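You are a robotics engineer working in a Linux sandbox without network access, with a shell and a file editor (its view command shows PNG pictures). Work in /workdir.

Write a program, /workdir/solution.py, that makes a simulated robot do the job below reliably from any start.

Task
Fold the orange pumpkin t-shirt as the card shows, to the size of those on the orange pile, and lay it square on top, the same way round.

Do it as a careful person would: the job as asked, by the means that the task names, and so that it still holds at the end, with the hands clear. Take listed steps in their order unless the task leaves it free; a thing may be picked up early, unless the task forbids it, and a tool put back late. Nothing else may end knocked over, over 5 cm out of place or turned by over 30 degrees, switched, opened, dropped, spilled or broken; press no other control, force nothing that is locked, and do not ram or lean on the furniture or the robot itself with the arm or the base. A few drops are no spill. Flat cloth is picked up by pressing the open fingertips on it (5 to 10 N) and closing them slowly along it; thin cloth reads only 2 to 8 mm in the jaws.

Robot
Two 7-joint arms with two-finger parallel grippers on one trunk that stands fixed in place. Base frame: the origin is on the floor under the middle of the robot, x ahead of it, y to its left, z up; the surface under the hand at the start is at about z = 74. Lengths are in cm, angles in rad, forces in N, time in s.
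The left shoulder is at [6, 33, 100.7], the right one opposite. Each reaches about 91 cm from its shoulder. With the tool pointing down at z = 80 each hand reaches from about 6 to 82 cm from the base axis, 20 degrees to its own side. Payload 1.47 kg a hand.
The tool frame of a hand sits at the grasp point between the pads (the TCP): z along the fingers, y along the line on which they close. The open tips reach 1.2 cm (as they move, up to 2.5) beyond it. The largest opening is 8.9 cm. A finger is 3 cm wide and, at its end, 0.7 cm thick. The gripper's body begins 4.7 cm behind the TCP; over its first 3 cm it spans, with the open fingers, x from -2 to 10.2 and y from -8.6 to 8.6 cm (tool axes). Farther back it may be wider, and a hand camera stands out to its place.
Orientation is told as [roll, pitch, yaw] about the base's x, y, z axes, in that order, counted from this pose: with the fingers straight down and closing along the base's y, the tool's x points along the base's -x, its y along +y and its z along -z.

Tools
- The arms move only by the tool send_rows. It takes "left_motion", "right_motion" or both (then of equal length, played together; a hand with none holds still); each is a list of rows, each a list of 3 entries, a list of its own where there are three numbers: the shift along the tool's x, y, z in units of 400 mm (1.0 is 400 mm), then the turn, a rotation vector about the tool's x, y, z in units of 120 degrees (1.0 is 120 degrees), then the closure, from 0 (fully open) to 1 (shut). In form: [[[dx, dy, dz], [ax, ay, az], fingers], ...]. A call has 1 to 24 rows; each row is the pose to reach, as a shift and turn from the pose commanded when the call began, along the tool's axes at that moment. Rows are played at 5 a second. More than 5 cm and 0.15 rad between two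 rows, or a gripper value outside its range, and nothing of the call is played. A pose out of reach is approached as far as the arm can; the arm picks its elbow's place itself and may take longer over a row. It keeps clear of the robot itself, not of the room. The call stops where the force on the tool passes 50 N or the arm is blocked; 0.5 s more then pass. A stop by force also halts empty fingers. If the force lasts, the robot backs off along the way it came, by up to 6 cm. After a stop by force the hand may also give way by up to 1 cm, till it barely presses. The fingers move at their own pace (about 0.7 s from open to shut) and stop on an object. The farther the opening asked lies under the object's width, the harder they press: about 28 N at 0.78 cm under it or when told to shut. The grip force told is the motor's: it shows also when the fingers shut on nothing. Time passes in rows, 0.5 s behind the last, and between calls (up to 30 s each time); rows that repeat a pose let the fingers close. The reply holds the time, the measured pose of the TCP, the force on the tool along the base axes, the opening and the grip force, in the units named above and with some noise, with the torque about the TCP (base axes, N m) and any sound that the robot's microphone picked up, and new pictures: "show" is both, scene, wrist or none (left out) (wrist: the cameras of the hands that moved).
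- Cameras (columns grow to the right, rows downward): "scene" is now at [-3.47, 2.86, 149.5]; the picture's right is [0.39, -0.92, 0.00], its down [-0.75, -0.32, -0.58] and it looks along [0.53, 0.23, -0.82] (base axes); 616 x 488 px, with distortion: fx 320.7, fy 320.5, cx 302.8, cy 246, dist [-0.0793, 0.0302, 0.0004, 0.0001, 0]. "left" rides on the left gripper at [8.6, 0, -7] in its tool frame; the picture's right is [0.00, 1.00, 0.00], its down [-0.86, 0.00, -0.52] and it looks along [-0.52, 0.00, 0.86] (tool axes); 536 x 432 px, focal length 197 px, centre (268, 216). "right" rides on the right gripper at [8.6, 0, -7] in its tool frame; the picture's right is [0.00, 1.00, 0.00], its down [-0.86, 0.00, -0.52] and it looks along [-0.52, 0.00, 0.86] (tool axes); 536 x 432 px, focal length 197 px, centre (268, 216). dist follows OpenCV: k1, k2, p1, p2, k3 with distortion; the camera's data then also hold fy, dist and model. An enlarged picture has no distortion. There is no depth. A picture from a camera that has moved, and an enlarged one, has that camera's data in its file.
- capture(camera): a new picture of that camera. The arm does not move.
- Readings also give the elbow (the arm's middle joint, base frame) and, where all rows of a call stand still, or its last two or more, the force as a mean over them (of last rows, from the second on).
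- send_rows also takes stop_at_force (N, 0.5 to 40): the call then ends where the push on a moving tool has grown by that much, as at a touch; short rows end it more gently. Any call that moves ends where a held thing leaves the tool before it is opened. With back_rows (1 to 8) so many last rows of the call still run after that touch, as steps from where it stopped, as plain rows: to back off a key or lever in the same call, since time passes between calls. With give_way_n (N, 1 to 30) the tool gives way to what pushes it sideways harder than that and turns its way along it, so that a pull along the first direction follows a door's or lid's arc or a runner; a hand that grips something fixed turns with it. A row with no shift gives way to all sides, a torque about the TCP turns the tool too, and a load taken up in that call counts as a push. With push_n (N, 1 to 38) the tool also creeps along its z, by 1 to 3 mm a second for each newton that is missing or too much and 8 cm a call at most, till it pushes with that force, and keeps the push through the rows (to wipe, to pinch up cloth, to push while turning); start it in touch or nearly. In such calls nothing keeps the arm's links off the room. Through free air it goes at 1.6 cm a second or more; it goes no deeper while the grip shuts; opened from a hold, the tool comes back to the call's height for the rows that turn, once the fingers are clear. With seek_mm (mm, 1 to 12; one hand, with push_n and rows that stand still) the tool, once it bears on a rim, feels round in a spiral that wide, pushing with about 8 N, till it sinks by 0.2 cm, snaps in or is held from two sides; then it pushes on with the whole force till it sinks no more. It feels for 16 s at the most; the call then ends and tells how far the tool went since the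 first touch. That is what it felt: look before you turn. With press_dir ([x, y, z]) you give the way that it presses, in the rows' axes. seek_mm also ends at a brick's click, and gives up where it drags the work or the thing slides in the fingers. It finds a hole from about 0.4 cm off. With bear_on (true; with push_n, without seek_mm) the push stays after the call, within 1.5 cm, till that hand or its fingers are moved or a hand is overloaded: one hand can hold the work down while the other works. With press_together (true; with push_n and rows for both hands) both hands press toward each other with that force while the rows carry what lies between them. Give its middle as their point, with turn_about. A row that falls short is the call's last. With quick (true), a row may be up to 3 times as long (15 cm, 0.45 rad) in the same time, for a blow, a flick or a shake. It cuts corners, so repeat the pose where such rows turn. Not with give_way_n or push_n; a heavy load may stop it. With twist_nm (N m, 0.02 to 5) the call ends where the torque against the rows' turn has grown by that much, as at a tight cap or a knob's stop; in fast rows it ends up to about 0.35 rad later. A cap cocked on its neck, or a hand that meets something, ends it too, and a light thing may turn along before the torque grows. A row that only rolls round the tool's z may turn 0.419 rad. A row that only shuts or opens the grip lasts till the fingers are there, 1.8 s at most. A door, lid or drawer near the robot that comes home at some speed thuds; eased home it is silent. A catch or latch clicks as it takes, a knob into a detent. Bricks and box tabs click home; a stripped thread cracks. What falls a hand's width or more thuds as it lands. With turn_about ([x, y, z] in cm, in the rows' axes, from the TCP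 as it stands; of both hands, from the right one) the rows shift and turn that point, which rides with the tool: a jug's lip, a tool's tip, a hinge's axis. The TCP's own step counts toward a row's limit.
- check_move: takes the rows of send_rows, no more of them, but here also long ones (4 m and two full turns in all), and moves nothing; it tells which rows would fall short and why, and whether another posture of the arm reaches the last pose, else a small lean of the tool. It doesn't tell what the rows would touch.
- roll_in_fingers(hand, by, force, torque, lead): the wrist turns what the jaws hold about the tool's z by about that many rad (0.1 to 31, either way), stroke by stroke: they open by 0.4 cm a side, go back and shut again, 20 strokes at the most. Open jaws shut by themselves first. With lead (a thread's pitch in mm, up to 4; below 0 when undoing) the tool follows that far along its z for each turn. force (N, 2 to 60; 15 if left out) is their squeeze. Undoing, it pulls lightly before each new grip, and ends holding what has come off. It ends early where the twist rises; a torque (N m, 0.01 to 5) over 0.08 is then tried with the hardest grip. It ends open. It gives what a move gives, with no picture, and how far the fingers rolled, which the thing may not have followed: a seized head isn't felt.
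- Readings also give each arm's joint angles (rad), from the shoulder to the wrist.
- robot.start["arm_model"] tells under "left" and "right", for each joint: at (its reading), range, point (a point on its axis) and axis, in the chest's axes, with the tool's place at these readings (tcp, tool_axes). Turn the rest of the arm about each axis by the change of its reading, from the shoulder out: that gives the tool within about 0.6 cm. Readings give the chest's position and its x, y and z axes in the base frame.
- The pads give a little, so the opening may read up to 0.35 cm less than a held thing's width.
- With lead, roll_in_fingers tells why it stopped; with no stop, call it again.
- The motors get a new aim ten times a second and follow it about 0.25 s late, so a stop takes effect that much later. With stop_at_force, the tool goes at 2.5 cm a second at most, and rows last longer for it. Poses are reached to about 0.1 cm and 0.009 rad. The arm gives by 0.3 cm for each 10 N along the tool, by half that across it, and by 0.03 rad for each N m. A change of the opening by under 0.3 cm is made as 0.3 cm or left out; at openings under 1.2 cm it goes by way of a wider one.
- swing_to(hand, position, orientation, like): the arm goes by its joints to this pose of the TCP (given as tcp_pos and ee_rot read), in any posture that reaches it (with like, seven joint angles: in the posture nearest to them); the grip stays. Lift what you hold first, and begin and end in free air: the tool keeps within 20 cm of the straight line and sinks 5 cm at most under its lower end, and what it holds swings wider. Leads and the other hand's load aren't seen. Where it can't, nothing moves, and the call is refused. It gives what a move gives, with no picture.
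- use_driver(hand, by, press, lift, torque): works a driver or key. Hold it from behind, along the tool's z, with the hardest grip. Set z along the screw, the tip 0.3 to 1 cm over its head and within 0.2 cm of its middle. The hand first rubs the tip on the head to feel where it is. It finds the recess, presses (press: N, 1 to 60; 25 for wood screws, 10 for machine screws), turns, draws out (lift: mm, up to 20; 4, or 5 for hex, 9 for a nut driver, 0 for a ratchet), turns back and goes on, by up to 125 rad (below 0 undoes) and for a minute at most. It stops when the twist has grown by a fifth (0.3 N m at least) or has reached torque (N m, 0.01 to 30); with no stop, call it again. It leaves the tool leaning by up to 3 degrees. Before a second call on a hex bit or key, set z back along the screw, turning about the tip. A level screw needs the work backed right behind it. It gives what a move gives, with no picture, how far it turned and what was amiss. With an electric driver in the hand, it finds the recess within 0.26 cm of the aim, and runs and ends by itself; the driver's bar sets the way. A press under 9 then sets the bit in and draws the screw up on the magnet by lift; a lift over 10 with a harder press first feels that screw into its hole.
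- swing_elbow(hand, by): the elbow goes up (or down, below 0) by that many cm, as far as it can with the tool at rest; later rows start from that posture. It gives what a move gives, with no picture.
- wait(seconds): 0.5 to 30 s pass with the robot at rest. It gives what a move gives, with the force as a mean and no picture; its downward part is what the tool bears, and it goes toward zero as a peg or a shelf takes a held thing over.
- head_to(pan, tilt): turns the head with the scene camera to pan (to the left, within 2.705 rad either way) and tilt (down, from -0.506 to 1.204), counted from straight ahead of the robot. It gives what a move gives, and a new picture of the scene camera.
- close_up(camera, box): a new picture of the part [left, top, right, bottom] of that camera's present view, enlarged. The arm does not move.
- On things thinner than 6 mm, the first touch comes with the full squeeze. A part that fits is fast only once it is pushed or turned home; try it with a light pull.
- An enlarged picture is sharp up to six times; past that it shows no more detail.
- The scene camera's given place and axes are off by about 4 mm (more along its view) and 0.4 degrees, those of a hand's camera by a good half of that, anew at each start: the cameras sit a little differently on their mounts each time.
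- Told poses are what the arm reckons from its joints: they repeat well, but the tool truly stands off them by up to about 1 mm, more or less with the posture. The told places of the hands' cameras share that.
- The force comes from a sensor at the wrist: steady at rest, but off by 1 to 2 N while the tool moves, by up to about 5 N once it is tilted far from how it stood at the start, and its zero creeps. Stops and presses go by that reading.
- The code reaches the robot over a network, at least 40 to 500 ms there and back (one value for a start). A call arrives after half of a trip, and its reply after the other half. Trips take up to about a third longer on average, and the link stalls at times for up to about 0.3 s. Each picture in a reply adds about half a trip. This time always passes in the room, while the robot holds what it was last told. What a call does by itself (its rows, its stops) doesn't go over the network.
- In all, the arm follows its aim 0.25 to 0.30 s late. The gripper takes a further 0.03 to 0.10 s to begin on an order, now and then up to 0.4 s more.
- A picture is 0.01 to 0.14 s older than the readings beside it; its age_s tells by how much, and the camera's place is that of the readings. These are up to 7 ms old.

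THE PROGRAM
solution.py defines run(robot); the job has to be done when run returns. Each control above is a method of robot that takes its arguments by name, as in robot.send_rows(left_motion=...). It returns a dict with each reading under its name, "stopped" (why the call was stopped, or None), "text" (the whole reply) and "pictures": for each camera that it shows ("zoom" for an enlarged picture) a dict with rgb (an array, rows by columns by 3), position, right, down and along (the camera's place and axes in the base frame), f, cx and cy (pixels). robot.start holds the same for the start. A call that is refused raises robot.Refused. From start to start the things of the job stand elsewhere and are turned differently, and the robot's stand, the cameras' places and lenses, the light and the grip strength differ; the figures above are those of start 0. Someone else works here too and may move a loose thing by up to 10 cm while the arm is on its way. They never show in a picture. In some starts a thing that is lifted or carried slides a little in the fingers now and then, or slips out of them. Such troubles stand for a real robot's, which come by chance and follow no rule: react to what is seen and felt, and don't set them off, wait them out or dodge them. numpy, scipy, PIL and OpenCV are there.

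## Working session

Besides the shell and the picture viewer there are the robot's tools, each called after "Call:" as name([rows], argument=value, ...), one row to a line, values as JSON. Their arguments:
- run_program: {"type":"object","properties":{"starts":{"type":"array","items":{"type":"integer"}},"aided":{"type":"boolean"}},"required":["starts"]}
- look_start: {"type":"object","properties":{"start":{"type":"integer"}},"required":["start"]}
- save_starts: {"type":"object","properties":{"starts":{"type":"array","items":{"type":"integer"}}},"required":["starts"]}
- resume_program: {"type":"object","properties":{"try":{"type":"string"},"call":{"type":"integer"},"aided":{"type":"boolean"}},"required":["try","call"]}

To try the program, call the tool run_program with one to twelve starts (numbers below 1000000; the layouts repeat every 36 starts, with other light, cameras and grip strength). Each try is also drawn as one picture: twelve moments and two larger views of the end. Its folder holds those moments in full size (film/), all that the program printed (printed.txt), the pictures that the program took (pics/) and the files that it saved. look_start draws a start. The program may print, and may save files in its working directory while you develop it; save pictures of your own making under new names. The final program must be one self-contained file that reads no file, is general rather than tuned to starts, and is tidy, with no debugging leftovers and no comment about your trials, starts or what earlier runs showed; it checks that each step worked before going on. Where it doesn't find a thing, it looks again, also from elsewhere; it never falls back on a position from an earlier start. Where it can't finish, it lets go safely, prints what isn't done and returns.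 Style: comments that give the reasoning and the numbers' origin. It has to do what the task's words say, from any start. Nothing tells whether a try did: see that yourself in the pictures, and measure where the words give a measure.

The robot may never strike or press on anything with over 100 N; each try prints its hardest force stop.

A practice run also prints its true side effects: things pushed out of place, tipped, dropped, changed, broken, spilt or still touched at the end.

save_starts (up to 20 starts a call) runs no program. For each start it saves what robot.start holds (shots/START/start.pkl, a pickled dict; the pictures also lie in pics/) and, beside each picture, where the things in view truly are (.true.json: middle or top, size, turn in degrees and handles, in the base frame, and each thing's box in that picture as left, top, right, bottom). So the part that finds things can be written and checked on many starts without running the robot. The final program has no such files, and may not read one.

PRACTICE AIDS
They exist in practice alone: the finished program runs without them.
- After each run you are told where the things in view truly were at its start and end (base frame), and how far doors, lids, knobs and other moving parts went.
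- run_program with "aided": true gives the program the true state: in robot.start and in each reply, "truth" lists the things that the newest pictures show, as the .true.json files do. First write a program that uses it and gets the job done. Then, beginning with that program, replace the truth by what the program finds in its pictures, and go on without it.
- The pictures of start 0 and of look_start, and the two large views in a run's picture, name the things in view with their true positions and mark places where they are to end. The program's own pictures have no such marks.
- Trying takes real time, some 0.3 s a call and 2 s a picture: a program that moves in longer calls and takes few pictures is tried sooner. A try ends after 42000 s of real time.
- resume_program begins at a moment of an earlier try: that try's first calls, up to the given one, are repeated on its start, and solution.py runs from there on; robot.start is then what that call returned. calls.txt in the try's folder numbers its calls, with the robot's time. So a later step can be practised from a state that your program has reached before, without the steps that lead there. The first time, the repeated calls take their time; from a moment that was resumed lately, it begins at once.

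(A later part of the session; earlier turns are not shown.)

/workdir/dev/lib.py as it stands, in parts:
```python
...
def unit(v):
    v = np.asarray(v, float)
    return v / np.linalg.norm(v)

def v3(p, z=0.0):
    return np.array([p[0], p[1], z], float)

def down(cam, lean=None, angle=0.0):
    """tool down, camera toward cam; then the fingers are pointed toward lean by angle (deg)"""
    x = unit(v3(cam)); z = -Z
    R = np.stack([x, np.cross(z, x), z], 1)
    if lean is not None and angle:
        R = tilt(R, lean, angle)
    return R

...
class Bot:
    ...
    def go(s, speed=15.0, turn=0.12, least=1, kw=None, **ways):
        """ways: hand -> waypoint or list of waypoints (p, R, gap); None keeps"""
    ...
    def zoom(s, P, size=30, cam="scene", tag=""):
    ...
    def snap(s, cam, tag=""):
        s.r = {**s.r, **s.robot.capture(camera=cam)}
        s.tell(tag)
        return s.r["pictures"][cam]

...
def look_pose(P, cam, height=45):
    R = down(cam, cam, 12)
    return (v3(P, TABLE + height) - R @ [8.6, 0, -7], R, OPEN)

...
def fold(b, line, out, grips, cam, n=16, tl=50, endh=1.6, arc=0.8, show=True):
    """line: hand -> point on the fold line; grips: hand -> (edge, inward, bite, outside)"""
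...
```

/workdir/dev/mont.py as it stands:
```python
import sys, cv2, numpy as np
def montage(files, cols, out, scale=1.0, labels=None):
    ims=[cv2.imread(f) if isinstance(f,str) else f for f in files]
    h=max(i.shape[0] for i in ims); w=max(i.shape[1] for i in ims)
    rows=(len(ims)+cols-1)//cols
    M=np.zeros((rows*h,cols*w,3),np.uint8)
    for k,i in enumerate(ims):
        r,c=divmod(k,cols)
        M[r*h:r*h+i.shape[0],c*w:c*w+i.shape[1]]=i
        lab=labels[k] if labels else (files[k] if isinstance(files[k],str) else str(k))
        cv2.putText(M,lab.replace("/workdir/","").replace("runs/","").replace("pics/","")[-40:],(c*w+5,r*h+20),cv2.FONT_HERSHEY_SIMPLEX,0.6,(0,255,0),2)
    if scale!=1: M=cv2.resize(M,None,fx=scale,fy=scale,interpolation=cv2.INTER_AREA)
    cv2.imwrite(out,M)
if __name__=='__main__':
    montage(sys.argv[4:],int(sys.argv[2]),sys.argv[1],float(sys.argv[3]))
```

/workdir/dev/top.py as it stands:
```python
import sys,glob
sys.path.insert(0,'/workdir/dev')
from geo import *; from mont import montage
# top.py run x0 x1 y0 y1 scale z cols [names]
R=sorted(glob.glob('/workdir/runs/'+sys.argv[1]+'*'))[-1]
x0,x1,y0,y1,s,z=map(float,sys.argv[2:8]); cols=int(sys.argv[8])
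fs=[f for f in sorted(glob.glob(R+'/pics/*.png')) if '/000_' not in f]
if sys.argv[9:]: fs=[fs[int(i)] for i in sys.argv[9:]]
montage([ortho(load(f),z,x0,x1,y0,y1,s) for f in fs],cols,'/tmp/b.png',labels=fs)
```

Call:
resume_program(try="010_start0", call=54)

```text
start 0: the program ran to its end; ended at 110 s after 14 calls; force stops 0; side effects: none; picture: runs/012_start0/film.png
truly, at the start (base frame, cm): orange pumpkin t-shirt middle [53.3, 29.8, 74.2], its own corners (two of the hem, then the upper outer ends) [[32.2, 44.1, 74.2], [33.4, 14.0, 74.2], [64.2, 7.2, 74.3], [62.5, 53.2, 74.3]], the middle of its top edge [71.3, 30.5, 74.2], 100% lying open; fudge bar middle [44.5, -12.5, 75.1], turned -4.0 degrees; folded pumpkin t-shirt middle [45.6, 66.3, 77.0], turned -87.0 degrees; folded pumpkin t-shirt middle [45.2, 65.6, 75.0], turned -90.0 degrees; orange treat box left inner wall middle [45.0, -24.2, 74.1], turned to 0.0 degrees (shut 90.0, open 0.0)
truly, at the end (base frame, cm): orange pumpkin t-shirt middle [48.2, 16.3, 74.7], its own corners (two of the hem, then the upper outer ends) [[46.2, -4.3, 75.2], [39.7, 0.0, 75.4], [55.9, 24.0, 75.4], [49.3, 23.8, 75.9]], the middle of its top edge [54.2, 32.6, 74.2], 52% lying open; orange treat box left front ear middle [37.4, -30.2, 74.1], turned to -0.0 degrees (shut 90.0, open 0.0); orange treat box left inner wall middle [45.0, -24.2, 74.1], turned to 0.0 degrees (shut 90.0, open 0.0); orange treat box left wall top middle [45.0, -26.9, 74.1], turned to 0.0 degrees (shut 90.0, open 0.0); fudge bar middle [44.5, -12.5, 75.1], turned -4.0 degrees; orange treat box left outer wall middle [45.0, -29.7, 74.1], turned to -0.0 degrees (shut 90.0, open 0.0); orange treat box front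 wall middle [37.3, -41.0, 74.1], turned to 0.0 degrees (shut 90.0, open 0.0); orange treat box left back ear middle [52.6, -30.2, 74.1], turned to 0.0 degrees (shut 90.0, open 0.0); orange treat box middle [45.0, -41.0, 74.1], turned -90.0 degrees; orange treat box back wall middle [52.7, -41.0, 74.1], turned to -0.0 degrees (shut 90.0, open 0.0); orange treat box left lid wing middle [60.4, -31.5, 74.1], turned to 0.0 degrees (shut 90.0, open 0.0); orange treat box right front ear middle [37.4, -51.8, 74.1], turned to -0.0 degrees (shut 90.0, open 0.0); orange treat box lid middle [60.2, -41.0, 74.1], turned to -0.0 degrees (shut 90.0, open 0.0); orange treat box right outer wall middle [45.0, -52.3, 74.1], turned to -0.0 degrees (shut 90.0, open 0.0); orange treat box right back ear middle [52.6, -51.8, 74.1], turned to 0.0 degrees (shut 90.0, open 0.0); orange treat box right wall top middle [45.0, -55.1, 74.1], turned to 0.0 degrees (shut 90.0, open 0.0)
truly, parts that move: orange treat box left inner wall turns from 90 (shut) to 0 (open) degrees: 0 at the start, 0 to 0 on the way, 0 at the end; orange treat box left front ear turns from 90 (shut) to 0 (open) degrees: -0 at the start, -0 to -0 on the way, -0 at the end; orange treat box left wall top turns from 90 (shut) to 0 (open) degrees: 0 at the start, 0 to 0 on the way, 0 at the end; orange treat box left outer wall turns from 90 (shut) to 0 (open) degrees: -0 at the start, -0 to -0 on the way, -0 at the end; orange treat box front wall turns from 90 (shut) to 0 (open) degrees: 0 at the start, 0 to 0 on the way, 0 at the end; orange treat box left back ear turns from 90 (shut) to 0 (open) degrees: 0 at the start, 0 to 0 on the way, 0 at the end; orange treat box back wall turns from 90 (shut) to 0 (open) degrees: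 -0 at the start, -0 to -0 on the way, -0 at the end; orange treat box left lid wing turns from 90 (shut) to 0 (open) degrees: 0 at the start, 0 to 0 on the way, 0 at the end
[pressed] t=95.8 wall=21 stop=None
    left [31.45, 28.54, 76.72] cmd [31.45 28.54 76.72] F [0.0, 0.3, 6.6] gap 2.68 0.2
    right [31.08, 5.05, 76.74] cmd [31.08  5.05 76.74] F [0.4, -0.9, 7.1] gap 2.6 1.0
[closed] t=98.1 wall=43 stop=None
    left [32.43, 28.86, 76.71] cmd [32.43 28.86 76.71] F [-1.6, -0.4, 7.1] gap 0.35 22.6
    right [32.03, 4.8, 76.71] cmd [32.03  4.8  76.71] F [-1.4, 0.6, 7.3] gap 0.29 22.6
[folded] t=103.1 wall=99 stop=None
    left [53.22, 20.7, 77.11] cmd [53.25 20.65 77.22] F [-0.7, 0.6, 0.0] gap 0.33 21.6
    right [40.92, 1.61, 76.84] cmd [40.95  1.81 77.22] F [-0.3, -0.2, -0.4] gap 0.24 21.4
[off left] t=106.7 wall=126 stop=None
    left [55.13, 17.85, 79.5] cmd [55.78 16.94 82.83] F [0.2, 0.6, -0.5] gap 1.96 0.1 q [0.103, 1.239, 0.859, 0.949, -0.995, 2.115, 1.398]
    right [44.7, 0.27, 80.93] cmd [40.46  1.97 77.83] F [-0.6, -0.6, -0.2] gap 2.0 0.1 q [0.429, 0.836, 0.028, 1.393, 0.543, 1.609, -0.976]
    TEXT left hand out of reach, approached as far as the arm can: row 5 (row 5: the arm would meet the other arm; short by 1.8 cm and 0.0 rad)
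[off right] t=106.7 wall=126 stop=None
    left [55.13, 17.85, 79.5] cmd [55.13 17.85 79.5 ] F [0.2, 0.6, -0.5] gap 1.96 0.1 q [0.103, 1.239, 0.859, 0.949, -0.995, 2.115, 1.398]
    right [44.7, 0.27, 80.93] cmd [45.2   0.38 82.83] F [-0.6, -0.6, -0.2] gap 2.0 0.1 q [0.429, 0.836, 0.028, 1.393, 0.543, 1.609, -0.976]
    TEXT left hand out of reach, approached as far as the arm can: row 5 (row 5: the arm would meet the other arm; short by 1.8 cm and 0.0 rad)
```

```bash
cd /workdir; python3 dev/top.py "" 25 68 -12 42 10 74.5 1 -1; R=$(ls -d runs/* | tail -1); python3 dev/mont.py /tmp/a.png 4 .85 $(ls $R/pics/*zoom.png) /tmp/b.png; tail -2 $R/calls.txt
```

```text
67 109.6 s send_rows
68 109.7 s capture
```

View /tmp/a.png

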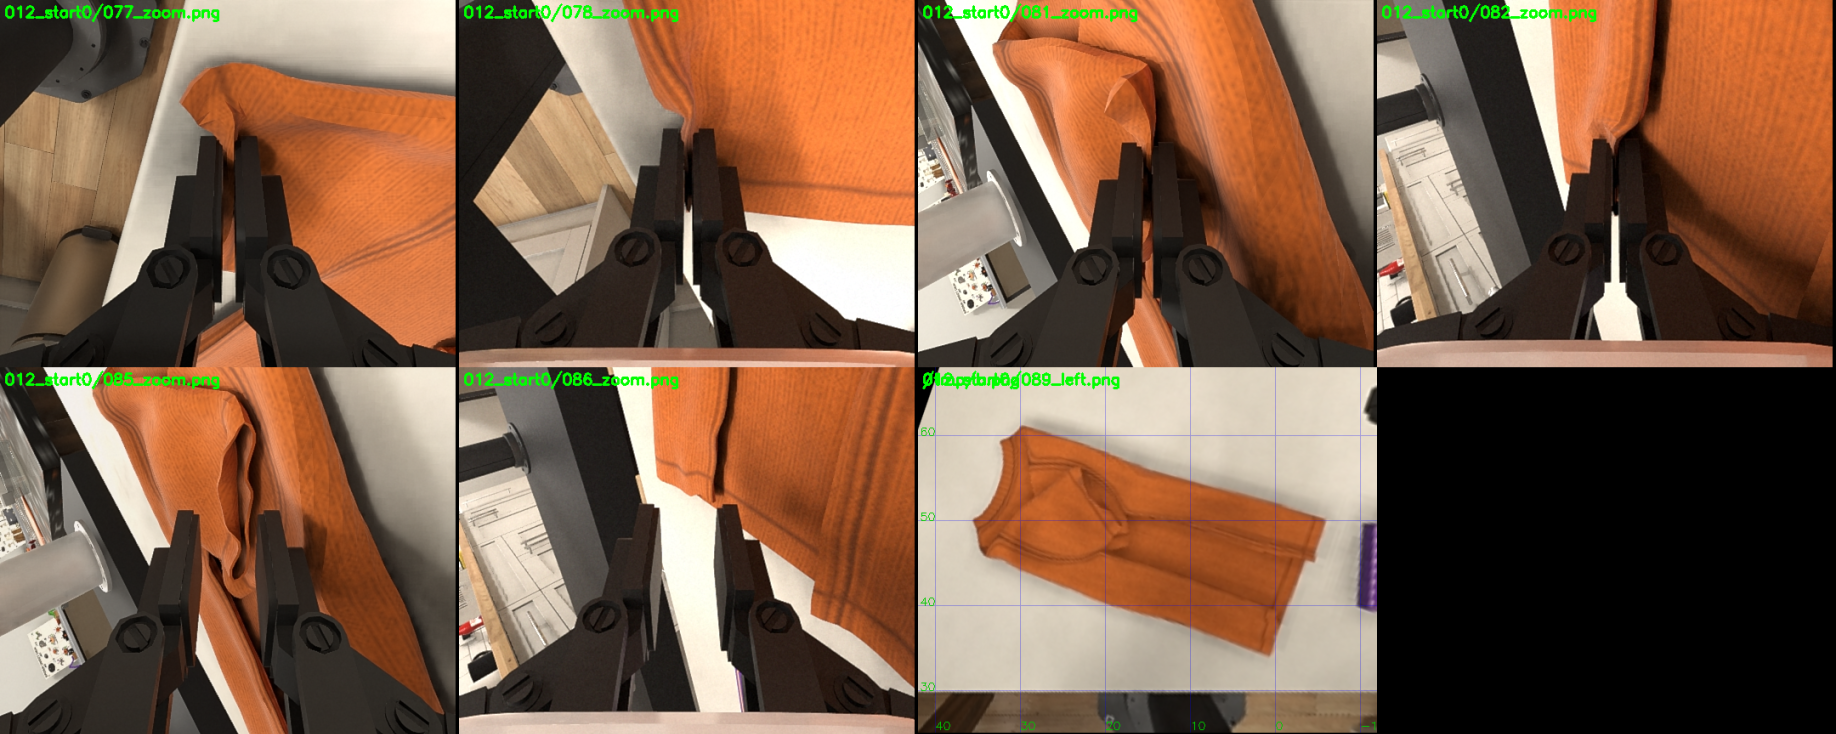

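```bash
cd /workdir && cat > dev/e4.py <<'E'

def run(robot):
    b = Bot(robot)
    O = v3([42.5, -2]); U = unit(v3([54.1, 32.6]) - O); N = np.cross(Z, U)
    def look():
        b.go(left=look_pose([50, 20], -N, 36), speed=24)
        b.snap("left")
    b.go(right=([30, -35, 95], None, None), left=([45, 5, 90], down(-N), 3), speed=24)
    fold(b, dict(left=O + 17.5 * U), -U, dict(left=(O - .3 * U, U, 2.5, .7)), -N, n=22, arc=.55, endh=2.2, tl=45)
    look()
    b.zoom([51, 24, 75], 25)
E
cat dev/lib.py dev/e4.py > solution.py
```

```text
(no output)
```

Call:
resume_program(try="012_start0", call=67, aided=true)

```text
start 0: the program ran to its end; ended at 131 s after 14 calls; force stops 0; side effects: none; picture: runs/013_start0/film.png
truly, at the start (base frame, cm): orange pumpkin t-shirt middle [53.3, 29.8, 74.2], its own corners (two of the hem, then the upper outer ends) [[32.2, 44.1, 74.2], [33.4, 14.0, 74.2], [64.2, 7.2, 74.3], [62.5, 53.2, 74.3]], the middle of its top edge [71.3, 30.5, 74.2], 100% lying open; fudge bar middle [44.5, -12.5, 75.1], turned -4.0 degrees; folded pumpkin t-shirt middle [45.6, 66.3, 77.0], turned -87.0 degrees; folded pumpkin t-shirt middle [45.2, 65.6, 75.0], turned -90.0 degrees; orange treat box left inner wall middle [45.0, -24.2, 74.1], turned to 0.0 degrees (shut 90.0, open 0.0)
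truly, at the end (base frame, cm): orange pumpkin t-shirt middle [50.4, 22.6, 75.5], its own corners (two of the hem, then the upper outer ends) [[59.8, 23.0, 74.2], [48.7, 23.6, 76.2], [56.0, 24.1, 75.2], [49.2, 24.2, 75.6]], the middle of its top edge [54.3, 32.7, 74.2], 28% lying open; orange treat box left front ear middle [37.4, -30.2, 74.1], turned to -0.0 degrees (shut 90.0, open 0.0); orange treat box front wall middle [37.3, -41.0, 74.1], turned to 0.0 degrees (shut 90.0, open 0.0); orange treat box left outer wall middle [45.0, -29.7, 74.1], turned to -0.0 degrees (shut 90.0, open 0.0); orange treat box middle [45.0, -41.0, 74.1], turned -90.0 degrees; orange treat box left wall top middle [45.0, -26.9, 74.1], turned to 0.0 degrees (shut 90.0, open 0.0); orange treat box right front ear middle [37.4, -51.8, 74.1], turned to -0.0 degrees (shut 90.0, open 0.0); orange treat box left inner wall middle [45.0, -24.2, 74.1], turned to 0.0 degrees (shut 90.0, open 0.0); orange treat box right outer wall middle [45.0, -52.3, 74.1], turned to -0.0 degrees (shut 90.0, open 0.0); orange treat box left back ear middle [52.6, -30.2, 74.1], turned to 0.0 degrees (shut 90.0, open 0.0); orange treat box back wall middle [52.7, -41.0, 74.1], turned to -0.0 degrees (shut 90.0, open 0.0); orange treat box right wall top middle [45.0, -55.1, 74.1], turned to 0.0 degrees (shut 90.0, open 0.0); fudge bar middle [44.5, -12.5, 75.1], turned -4.0 degrees; orange treat box right inner wall middle [45.0, -57.8, 74.1], turned to 0.0 degrees (shut 90.0, open 0.0); orange treat box right back ear middle [52.6, -51.8, 74.1], turned to 0.0 degrees (shut 90.0, open 0.0); orange treat box left lid wing middle [60.4, -31.5, 74.1], turned to 0.0 degrees (shut 90.0, open 0.0)
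truly, parts that move: orange treat box left inner wall turns from 90 (shut) to 0 (open) degrees: 0 at the start, 0 to 0 on the way, 0 at the end; orange treat box left front ear turns from 90 (shut) to 0 (open) degrees: -0 at the start, -0 to -0 on the way, -0 at the end; orange treat box left wall top turns from 90 (shut) to 0 (open) degrees: 0 at the start, 0 to 0 on the way, 0 at the end; orange treat box left outer wall turns from 90 (shut) to 0 (open) degrees: -0 at the start, -0 to -0 on the way, -0 at the end; orange treat box front wall turns from 90 (shut) to 0 (open) degrees: 0 at the start, 0 to 0 on the way, 0 at the end; orange treat box left back ear turns from 90 (shut) to 0 (open) degrees: 0 at the start, 0 to 0 on the way, 0 at the end; orange treat box back wall turns from 90 (shut) to 0 (open) degrees: -0 at the start, -0 to -0 on the way, -0 at the end; orange treat box left lid wing turns from 90 (shut) to 0 (open) degrees: 0 at the start, 0 to 0 on the way, 0 at the end
[pressed] t=116.8 wall=14 stop=None
    left [42.61, -1.6, 76.7] cmd [42.61 -1.6  76.7 ] F [-0.9, 1.7, 7.4] gap 3.28 1.0
    right [30.0, -34.99, 95.07] cmd [ 30. -35.  95.] F [0.1, 0.1, 0.2] gap 2.0 0.0
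[closed] t=119.0 wall=32 stop=None
    left [43.06, -0.39, 76.72] cmd [43.06 -0.39 76.72] F [0.0, -1.2, 6.2] gap 0.35 27.7
    right [30.01, -34.99, 95.07] cmd [ 30. -35.  95.] F [0.5, 0.0, -0.1] gap 2.0 0.1
    truth  [48.2, 16.2, 74.8] 76.9 [[46.0, -4.1, 75.8], [40.4, -0.2, 75.9], [55.9, 24.0, 75.4], [49.3, 23.8, 75.9]] [54.2, 32.6, 74.2] 0.51
[folded] t=124.3 wall=81 stop=None
    left [53.46, 30.75, 77.66] cmd [53.45 30.59 77.98] F [0.1, 0.1, 0.0] gap 0.33 27.8
    right [30.01, -34.99, 95.07] cmd [ 30. -35.  95.] F [0.3, -0.2, 0.0] gap 2.0 0.1
    truth  [50.5, 22.8, 75.5] 80.5 [[59.8, 23.0, 74.2], [48.7, 23.8, 76.1], [56.0, 24.2, 75.1], [49.3, 24.3, 75.5]] [54.3, 32.7, 74.2] 0.28
    truth  [50.4, 22.6, 75.5] 80.5 [[59.8, 23.0, 74.2], [48.7, 23.6, 76.2], [56.0, 24.1, 75.2], [49.2, 24.2, 75.6]] [54.3, 32.7, 74.2] 0.28
```

```bash
cd /workdir; python3 dev/top.py "" 32 68 0 42 13 75 1 -2; R=$(ls -d runs/* | tail -1); python3 dev/mont.py /tmp/a.png 3 .9 $(ls $R/pics/*zoom.png) /tmp/b.png; tail -3 $R/calls.txt
```

```text
79 130.3 s capture
80 130.4 s capture
81 130.6 s close_up
```

View /tmp/a.png

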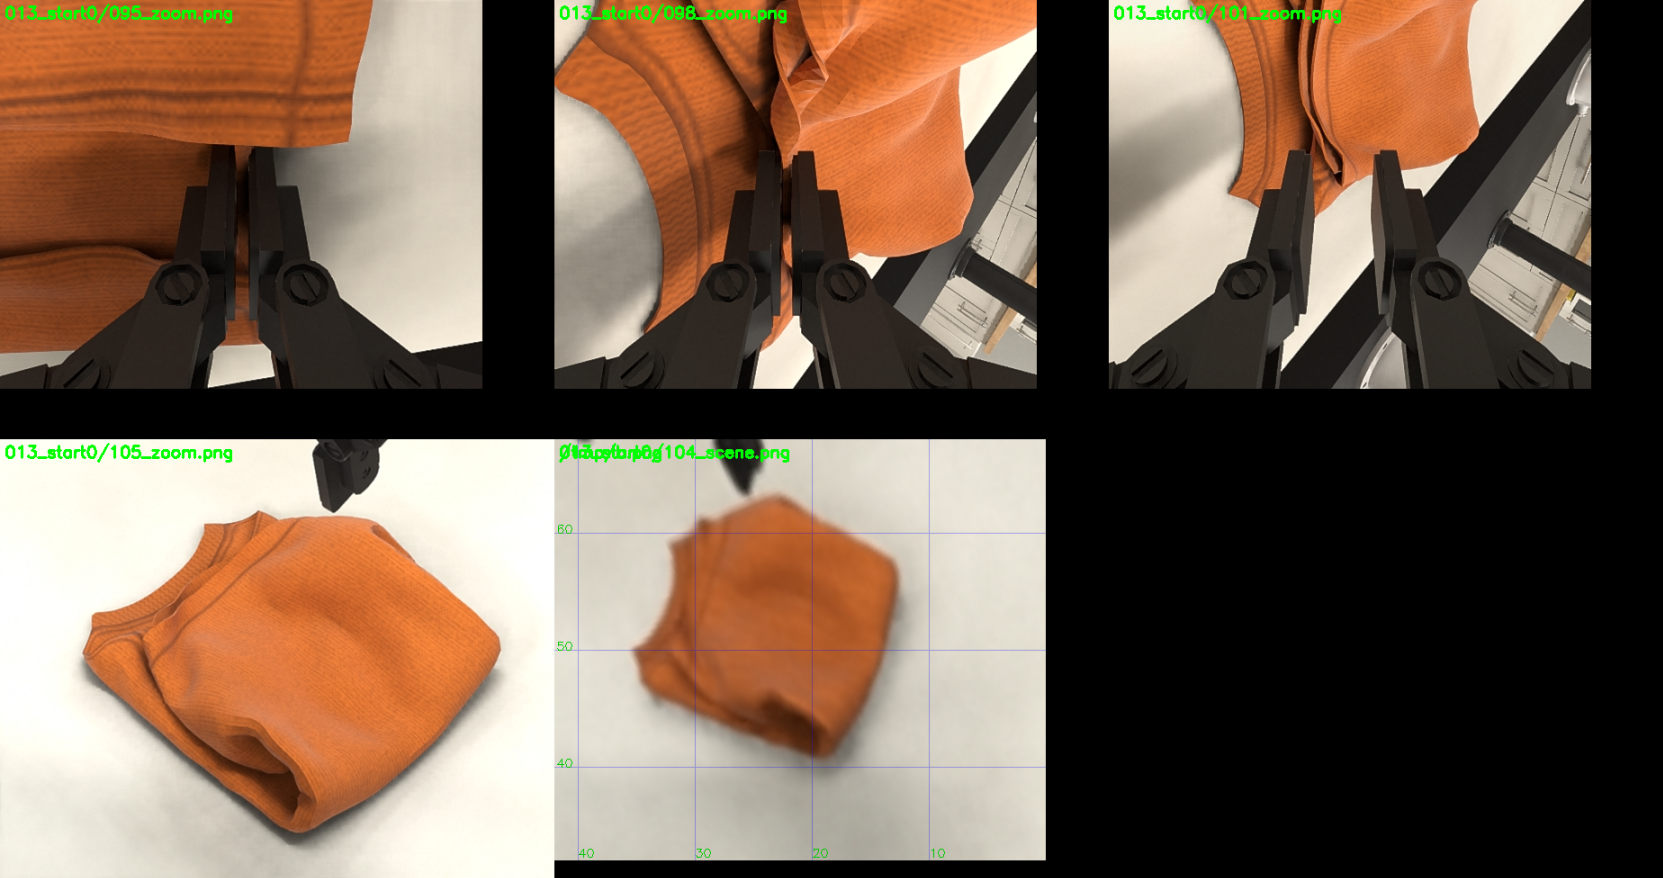

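```bash
cd /workdir && ls && ls runs && cat dev/lib.py
```

```text
dev
pics
runs
shots
solution.py
start0
002_start0
003_start0
004_start0
005_start0
006_start0
007_start0
008_start0
009_start0
010_start0
011_start0
012_start0
013_start0
import time
import numpy as np
import cv2
from scipy.spatial.transform import Rotation as Rot

HANDS = ("left", "right")
R0 = np.diag([-1.0, 1.0, -1.0])
OPEN = 8.9
Z = np.array([0, 0, 1.0])

def unit(v):
    v = np.asarray(v, float)
    return v / np.linalg.norm(v)

def v3(p, z=0.0):
    return np.array([p[0], p[1], z], float)

def down(cam, lean=None, angle=0.0):
    """tool down, camera toward cam; then the fingers are pointed toward lean by angle (deg)"""
    x = unit(v3(cam)); z = -Z
    R = np.stack([x, np.cross(z, x), z], 1)
    if lean is not None and angle:
        R = tilt(R, lean, angle)
    return R

def tilt(R, lean, angle):
    return Rot.from_rotvec(np.cross(-Z, unit(v3(lean))) * np.radians(angle)).as_matrix() @ R

def rotz(a):
    return Rot.from_rotvec([0, 0, a]).as_matrix()

def project(c, P):
    d = np.asarray(P, float) - c['position']
    z = np.maximum(d @ c['along'], 1e-3)
    x = d @ c['right'] / z; y = d @ c['down'] / z
    if 'dist' in c:
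        k1, k2, p1, p2, k3 = c['dist']; r2 = x * x + y * y
        s = 1 + k1 * r2 + k2 * r2 ** 2 + k3 * r2 ** 3
        x, y = x * s + 2 * p1 * x * y + p2 * (r2 + 2 * x * x), y * s + p1 * (r2 + 2 * y * y) + 2 * p2 * x * y
    return np.stack([c['cx'] + c['f'] * x, c['cy'] + c.get('fy', c['f']) * y], -1)

class Bot:
    def __init__(s, robot):
        s.robot = robot
        s.r = robot.start
        if 'left_tcp_pos' not in s.r: s.r = {**s.r, **robot.wait(seconds=0.5)}
        s.cmd = {}
        s.gap = {}
        s.t0 = time.time()
        s.scene = robot.start.get("pictures", {}).get("scene")
        for h in HANDS:
            s.sync(h)
            g = s.r[h + "_finger_gap"]
            s.gap[h] = 0.0 if s.r[h + "_grip_force"] > 10 else g

    def pose(s, h):
        return np.array(s.r[h + "_tcp_pos"], float), Rot.from_euler("xyz", s.r[h + "_ee_rot"]).as_matrix() @ R0

    def sync(s, h):
        s.cmd[h] = s.pose(h)

    def say(s, tag):
        r = s.r
        print(f"[{tag}] t={r['clock']} wall={time.time()-s.t0:.0f} stop={r['stopped']}")
        for h in HANDS:
            print("   ", h, r[h + "_tcp_pos"], "cmd", np.round(s.cmd[h][0], 2), "F", r[h + "_force"], "gap", r[h + "_finger_gap"], r[h + "_grip_force"], *(["q", r[h + "_joint angles"]] if tag.startswith(("off", "q")) else []))
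        extra = [l for l in r["text"].split("\n") if l and not l.startswith(("left_", "right_", "left joints", "right joints", "chest", "head", "clock", "truth"))]
        if extra: print("    TEXT", " | ".join(extra)[:600])

    def truth(s):
        for t in s.r.get("truth") or []:
            if t["name"].startswith("orange pumpkin"):
                return t

    def tell(s, tag):
        t = s.truth()
        if t:
            t = [t.get(k) for k in ("centre", "top_z", "own_corners", "neck", "lies_open")]
            if t != getattr(s, "told", None): print("    truth", tag, *t)
            s.told = t

    def rows(s, paths, **kw):
        """paths: hand -> list of (p, R, gap), one for each row"""
        n = len(next(iter(paths.values())))
        for i in range(0, n, 24):
            args = {}
            for h, path in paths.items():
                p0, Rc = s.cmd[h]
                args[h + "_motion"] = [[(Rc.T @ (p - p0) / 40).tolist(), (Rot.from_matrix(Rc.T @ R).as_rotvec() / np.radians(120)).tolist(), float(np.clip(1 - g / OPEN, 0, 1))] for p, R, g in path[i:i + 24]]
            s.r = s.robot.send_rows(**args, **kw)
            for h, path in paths.items():
                p, R, g = path[i:i + 24][-1]
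                s.cmd[h] = (np.array(p, float), R); s.gap[h] = g
                if s.r["stopped"] or "push_n" in kw or np.linalg.norm(s.pose(h)[0] - p) > 0.8:
                    if not kw: s.say("off " + h)
                    s.sync(h)
            if s.r["stopped"]:
                return False
        return True

    def go(s, speed=15.0, turn=0.12, least=1, kw=None, **ways):
        """ways: hand -> waypoint or list of waypoints (p, R, gap); None keeps"""
        ways = {h: (w if isinstance(w, list) else [w]) for h, w in ways.items()}
        last = {h: (*s.cmd[h], s.gap[h]) for h in ways}
        paths = {h: [] for h in ways}
        for k in range(len(next(iter(ways.values())))):
            nxt = {h: tuple(b if b is not None else a for a, b in zip(last[h], ways[h][k])) for h in ways}
            rv = {h: Rot.from_matrix(last[h][1].T @ nxt[h][1]).as_rotvec() for h in ways}
            n = max([least] + [int(np.ceil(max(np.linalg.norm(np.array(nxt[h][0]) - last[h][0]) / (speed * .2), np.linalg.norm(rv[h]) / turn) - 1e-6)) for h in ways])
            for h in ways:
                a, b = last[h], nxt[h]
                for t in np.arange(1, n + 1) / n:
                    paths[h].append((np.array(a[0]) + t * (np.array(b[0]) - a[0]), a[1] @ Rot.from_rotvec(t * rv[h]).as_matrix(), a[2] + t * (b[2] - a[2])))
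            last = nxt
        return s.rows(paths, **(kw or {}))

    def spin(s, h, a):
        p, R = s.cmd[h]
        while abs(a) > 1e-6:
            b = np.clip(a, -2.8, 2.8); a -= b
            n = int(np.ceil(abs(b) / .4))
            s.rows({h: [(p, rotz(b * (i + 1) / n) @ R, s.gap[h]) for i in range(n)]})
            p, R = s.cmd[h]

    def zoom(s, P, size=30, cam="scene", tag=""):
        if cam == "scene":
            if s.scene is None:
                s.scene = s.robot.capture(camera="scene")["pictures"]["scene"]
            c = s.scene; W, H = 616, 488
        else:
            p, R = s.pose(cam); W, H = 536, 432
            c = dict(position=p + R @ [8.6, 0, -7], right=R @ [0, 1, 0], down=R @ [-.856, 0, -.517], along=R @ [-.517, 0, .856], f=197.2, cx=268, cy=216)
        u, v = project(c, P)
        r = c['f'] * size / 2 / ((np.array(P) - c['position']) @ c['along'])
        box = [int(max(0, u - r * W / H)), int(max(0, v - r)), int(min(W, u + r * W / H)), int(min(H, v + r))]
        try:
            s.r = {**s.r, **s.robot.close_up(camera=cam, box=box)}
        except s.robot.Refused as e:
            print("zoom refused", e); return
        s.tell(tag)

    def snap(s, cam, tag=""):
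        s.r = {**s.r, **s.robot.capture(camera=cam)}
        s.tell(tag)
        return s.r["pictures"][cam]

TABLE = 74.0
TIP = 2.52

def at_tip(p, R, g=None):
    return (np.array(p, float) - TIP * R[:, 2], R, g)

def pinch(b, grips, force=7, hover=82, look=True):
    """grips: hand -> (edge point, inward, R, bite, outside)"""
    mid = {h: v3(e) + v3(d) * (bite - out) / 2 for h, (e, d, R, bite, out) in grips.items()}
    b.go(**{h: [(v3(mid[h], hover), g[2], g[3] + g[4]), (v3(mid[h], 77.2), None, None)] for h, g in grips.items()})
    b.go(**{h: (None, None, None) for h in grips}, least=5, kw=dict(push_n=force))
    b.say("pressed")
    b.go(**{h: (b.cmd[h][0] + v3(g[1]) * ((g[3] + g[4]) / 2 - 0.2), None, 0) for h, g in grips.items()}, least=8, kw=dict(push_n=force))
    b.say("closed")
    if look:
        for h in grips:
            b.zoom(v3(b.cmd[h][0], 75), 12, h)

def look_pose(P, cam, height=45):
    R = down(cam, cam, 12)
    return (v3(P, TABLE + height) - R @ [8.6, 0, -7], R, OPEN)

def drag(b, h, p, d, R, gap=6, force=3, z=77.2):
    b.go(**{h: [(v3(p, 83), R, gap), (v3(p, z), R, gap)]}, speed=22)
    b.go(**{h: (None, None, None)}, least=4, kw=dict(push_n=force))
    b.say("drag pressed")
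    b.go(**{h: (b.cmd[h][0] + v3(d), None, None)}, speed=6, kw=dict(push_n=force))
    b.say("dragged")
    b.go(**{h: (v3(b.cmd[h][0], 84), None, None)}, speed=15)

def drag2(b, d, gap=4, force=4, z=77.2):
    b.go(**{h: [(v3(p, 84), R, gap), (v3(p, z), R, gap)] for h, (p, w, R) in d.items()}, speed=22)
    b.go(**{h: (None, None, None) for h in d}, least=4, kw=dict(push_n=force))
    b.say("drag pressed")
    b.go(**{h: (b.cmd[h][0] + v3(w), None, None) for h, (p, w, R) in d.items()}, speed=4, kw=dict(push_n=force))
    b.say("dragged")
    b.go(**{h: (v3(b.cmd[h][0], 84), None, None) for h in d}, speed=15)

def ease(n):
    t = np.arange(1, n + 1) / n
    return t * t * (3 - 2 * t)

def perp(d, like):
    c = np.cross(Z, v3(d))
    return c if c @ v3(like) > 0 else -c

def fold(b, line, out, grips, cam, n=16, tl=50, endh=1.6, arc=0.8, show=True):
    """line: hand -> point on the fold line; grips: hand -> (edge, inward, bite, outside)"""
    pinch(b, {h: (e, d, down(perp(d, cam)), bite, o) for h, (e, d, bite, o) in grips.items()}, look=show)
    paths = {h: [] for h in grips}
    away = {}
    for h, (e, d, bite, o) in grips.items():
        p0 = v3(b.cmd[h][0]); d = v3(d)
        r = (p0 - line[h]) @ out - 0.35
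        turn = 2 * np.arctan2(np.cross(d, -out)[2], d @ -out)
        for t in ease(n):
            a = np.pi * t
            dd = rotz(turn * t) @ d
            p = p0 - out * r * (1 - np.cos(a)) + Z * (TABLE + 0.3 + (endh - .3) * t + arc * r * np.sin(a))
            paths[h].append(at_tip(p, down(rotz(turn * t) @ perp(d, cam), -dd, tl * t), 0))
        away[h] = dd
    b.rows(paths)
    b.say("folded")
    def both():
        if show:
            for h in grips: b.zoom(b.cmd[h][0] + 2 * b.cmd[h][1][:, 2], 13, h)
    both()
    up = {h: unit(Z - b.cmd[h][1][:, 2] * b.cmd[h][1][2, 2]) for h in grips}
    b.go(**{h: (b.cmd[h][0] + 0.8 * up[h], None, 2) for h in grips}, least=2)
    b.go(**{h: [(b.cmd[h][0] + 3.5 * away[h] + 0.5 * Z, None, 2), (b.cmd[h][0] + 5 * away[h] + 5 * Z, None, 2)] for h in grips}, speed=8)
    both()

def side_look(b, h, P, d, dist=15, size=9, cz=81, ang=38):
    d = unit(v3(d))
    R = down(-d, d, ang)
    p = v3(P, cz) - dist * d - R @ [8.6, 0, -7]
    b.go(**{h: [(v3(p, max(p[2], b.cmd[h][0][2])), R, OPEN), (p, R, OPEN)]}, speed=22)
    b.zoom(np.array(P, float), size, h)
```

```bash
cd /workdir && cat dev/e3.py; echo ------; cat dev/e4.py; echo -----; cat dev/geo.py dev/top.py dev/last.sh dev/mont.py; ls dev
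```

```text
def run(robot):
    b = Bot(robot)
    t = b.truth()
    c = np.array(t["own_corners"])
    v = unit(v3(c[0] - c[1])); u = np.cross(v, Z); o = v3((c[0] + c[1]) / 2)
    b.spin("left", -2.8); b.spin("right", -2.8)
    R = down(u)
    eL = o + 28.3 * u - 23.0 * v; eR = o + 2.0 * u - 15.05 * v
    b.go(left=(v3(eL, 90), R, 4), right=([36, -8, 90], R, 4), speed=22)
    pinch(b, dict(left=(eL, v, R, 3.0, 1.0), right=(eR, v, R, 3.0, 0.6)))
    th = np.radians(65); U = np.array([np.cos(th), np.sin(th), 0]); N = np.cross(Z, U)
    O = np.array([29.5 + 10, -12.5 + 12, 0])
    du, dv = 26.0, 7.9
    def both(pr, phi, alpha, tl):
        uu = rotz(phi) @ u; vv = np.cross(Z, uu)
        # alpha: 0 flat face up, 90 hanging, 180 flat face down
        a = np.radians(alpha)
        pl = pr + du * uu + dv * (-np.cos(a) * vv + np.sin(a) * Z)
        Rr = down(uu, -N, tl)
        return at_tip(pl, Rr, 0), at_tip(pr, Rr, 0)
    p0 = v3(b.cmd["right"][0], TABLE + .2)
    phi = th - np.arctan2(u[1], u[0])
    top = O + 2 * U - 24 * N + Z * (TABLE + 37.5)
    W = [both(p0 + 2 * Z, 0, 20, 0), both(p0 + 10 * Z + 3 * v, 0.1 * phi, 60, 0), both(v3(0.55 * p0 + .45 * top, TABLE + 28), .7 * phi, 80, 25), both(top, phi, 90, 40)]
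    b.go(left=[w[0] for w in W], right=[w[1] for w in W], speed=16)
    b.say("q top")
    b.snap("scene")
    end = O + 2 * U + 12 * N + Z * (TABLE + 1.5)
    W = [both(top + 5 * N - 4 * Z, phi, 92, 40), both(top * .5 + end * .5 + 1 * N, phi, 110, 30), both(top * .2 + end * .8 + 1 * N, phi, 140, 15), both(end, phi, 180, 0)]
    b.go(left=[w[0] for w in W], right=[w[1] for w in W], speed=16)
    b.say("q laid")
    b.snap("scene")
    b.snap("left"); b.snap("right")
    b.go(**{h: (b.cmd[h][0] + 0.5 * N, None, 4) for h in HANDS}, least=3)
    b.say("open")
    b.snap("left"); b.snap("right")
    b.go(**{h: [(b.cmd[h][0] + 6 * N, None, 4), (b.cmd[h][0] + 6 * N + 12 * Z, None, 8.9)] for h in HANDS}, speed=10)
    b.snap("left"); b.snap("right")
    b.snap("scene")
------

def run(robot):
    b = Bot(robot)
    O = v3([42.5, -2]); U = unit(v3([54.1, 32.6]) - O); N = np.cross(Z, U)
    def look():
        b.go(left=look_pose([50, 20], -N, 36), speed=24)
        b.snap("left")
    b.go(right=([30, -35, 95], None, None), left=([45, 5, 90], down(-N), 3), speed=24)
    fold(b, dict(left=O + 17.5 * U), -U, dict(left=(O - .3 * U, U, 2.5, .7)), -N, n=22, arc=.55, endh=2.2, tl=45)
    look()
    b.zoom([51, 24, 75], 25)
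-----
import numpy as np, cv2, json
def load(path):
    c=json.load(open(path.replace('.png','.json')))
    c={k:(np.array(v,float) if isinstance(v,list) else v) for k,v in c.items()}
    c['rgb']=cv2.imread(path)[:,:,::-1].copy()
    return c
def project(c,P):
    d=np.asarray(P,float)-c['position']
    z=d@c['along']; zz=np.maximum(z,1e-3)
    x=d@c['right']/zz; y=d@c['down']/zz
    if 'dist' in c:
        k1,k2,p1,p2,k3=c['dist']; r2=x*x+y*y
        s=1+k1*r2+k2*r2**2+k3*r2**3
        x,y=x*s+2*p1*x*y+p2*(r2+2*x*x), y*s+p1*(r2+2*y*y)+2*p2*x*y
    return np.stack([c['cx']+c['f']*x,c['cy']+c.get('fy',c['f'])*y],-1)
def ortho(c,z=74.2,x0=15,x1=100,y0=-25,y1=95,s=8,grid=True):
    xs=x1-(np.arange(int((x1-x0)*s))+.5)/s; ys=y1-(np.arange(int((y1-y0)*s))+.5)/s
    X,Y=np.meshgrid(xs,ys,indexing='ij')
    uv=project(c,np.stack([X,Y,np.full_like(X,z)],-1)).astype(np.float32)-0.5
    im=cv2.remap(c['rgb'][:,:,::-1],uv[...,0],uv[...,1],cv2.INTER_LINEAR).copy()
    if grid:
        o=im.copy()
        for x in range(int(np.ceil(x0/10))*10,int(x1),10):
            r=int((x1-x)*s); cv2.line(o,(0,r),(im.shape[1],r),(255,0,0),1)
        for y in range(int(np.ceil(y0/10))*10,int(y1),10):
            r=int((y1-y)*s); cv2.line(o,(r,0),(r,im.shape[0]),(255,0,0),1)
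        im=cv2.addWeighted(im,.7,o,.3,0)
        for x in range(int(np.ceil(x0/10))*10,int(x1),10):
            cv2.putText(im,str(x),(2,int((x1-x)*s)),0,.45,(0,200,0),1)
        for y in range(int(np.ceil(y0/10))*10,int(y1),10):
            cv2.putText(im,str(y),(int((y1-y)*s),im.shape[0]-4),0,.45,(0,200,0),1)
    return im
import sys,glob
sys.path.insert(0,'/workdir/dev')
from geo import *; from mont import montage
# top.py run x0 x1 y0 y1 scale z cols [names]
R=sorted(glob.glob('/workdir/runs/'+sys.argv[1]+'*'))[-1]
x0,x1,y0,y1,s,z=map(float,sys.argv[2:8]); cols=int(sys.argv[8])
fs=[f for f in sorted(glob.glob(R+'/pics/*.png')) if '/000_' not in f]
if sys.argv[9:]: fs=[fs[int(i)] for i in sys.argv[9:]]
montage([ortho(load(f),z,x0,x1,y0,y1,s) for f in fs],cols,'/tmp/b.png',labels=fs)
#!/bin/bash
# montage of a run's own pictures: last.sh [run] [cols] [scale]
R=${1:-$(ls -d /workdir/runs/* | tail -1)}
python3 /workdir/dev/mont.py /tmp/a.png ${2:-3} ${3:-1} $(ls $R/pics/*.png | grep -v '/000_')
import sys, cv2, numpy as np
def montage(files, cols, out, scale=1.0, labels=None):
    ims=[cv2.imread(f) if isinstance(f,str) else f for f in files]
    h=max(i.shape[0] for i in ims); w=max(i.shape[1] for i in ims)
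    rows=(len(ims)+cols-1)//cols
    M=np.zeros((rows*h,cols*w,3),np.uint8)
    for k,i in enumerate(ims):
        r,c=divmod(k,cols)
        M[r*h:r*h+i.shape[0],c*w:c*w+i.shape[1]]=i
        lab=labels[k] if labels else (files[k] if isinstance(files[k],str) else str(k))
        cv2.putText(M,lab.replace("/workdir/","").replace("runs/","").replace("pics/","")[-40:],(c*w+5,r*h+20),cv2.FONT_HERSHEY_SIMPLEX,0.6,(0,255,0),2)
    if scale!=1: M=cv2.resize(M,None,fx=scale,fy=scale,interpolation=cv2.INTER_AREA)
    cv2.imwrite(out,M)
if __name__=='__main__':
    montage(sys.argv[4:],int(sys.argv[2]),sys.argv[1],float(sys.argv[3]))
e1.py
e2.py
e3.py
e4.py
geo.py
last.sh
lib.py
mont.py
top.py
```

View /workdir/start0/pics/000_scene.png

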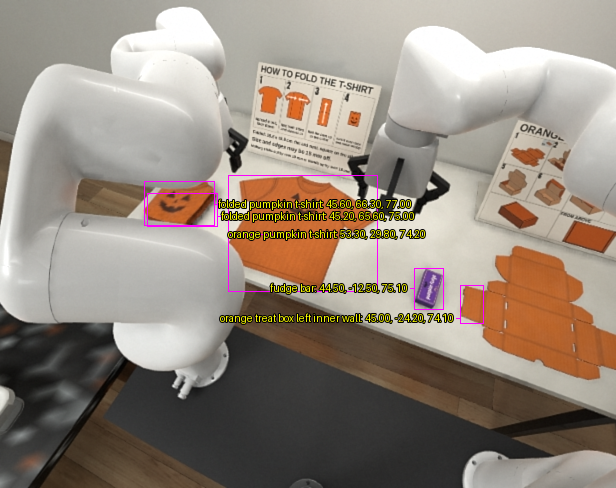

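```bash
cd /workdir && ls runs/012_start0 runs/012_start0/pics runs/013_start0/pics pics; tail -30 runs/013_start0/calls.txt | cut -c1-200; python3 dev/mont.py /tmp/a.png 3 1 $(ls runs/012_start0/pics/*.png | tail -3) $(ls runs/013_start0/pics/*.png | tail -3)
```

```text
pics:

runs/012_start0:
calls.txt
film
film.png
pics
printed.txt
solution.py

runs/012_start0/pics:
077_zoom.json
077_zoom.png
078_zoom.json
078_zoom.png
081_zoom.json
081_zoom.png
082_zoom.json
082_zoom.png
085_zoom.json
085_zoom.png
086_zoom.json
086_zoom.png
089_left.json
089_left.png

runs/013_start0/pics:
095_zoom.json
095_zoom.png
098_zoom.json
098_zoom.png
101_zoom.json
101_zoom.png
103_left.json
103_left.png
104_scene.json
104_scene.png
105_zoom.json
105_zoom.png
52 86.2 s close_up
53 86.5 s close_up
54 89.4 s send_rows
55 93.7 s send_rows
56 95.8 s send_rows
57 98.1 s send_rows
58 98.2 s close_up
59 98.4 s close_up
60 103.1 s send_rows
61 103.2 s close_up
62 103.4 s close_up
63 105.0 s send_rows
64 106.7 s send_rows
65 106.8 s close_up
66 107.0 s close_up
67 109.6 s send_rows
68 113.2 s send_rows
69 115.1 s send_rows
70 116.8 s send_rows
71 119.0 s send_rows
72 119.2 s close_up
73 124.3 s send_rows
74 124.4 s close_up
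75 126.1 s send_rows
76 127.9 s send_rows
77 128.0 s close_up
78 130.1 s send_rows
79 130.3 s capture
80 130.4 s capture
81 130.6 s close_up
```

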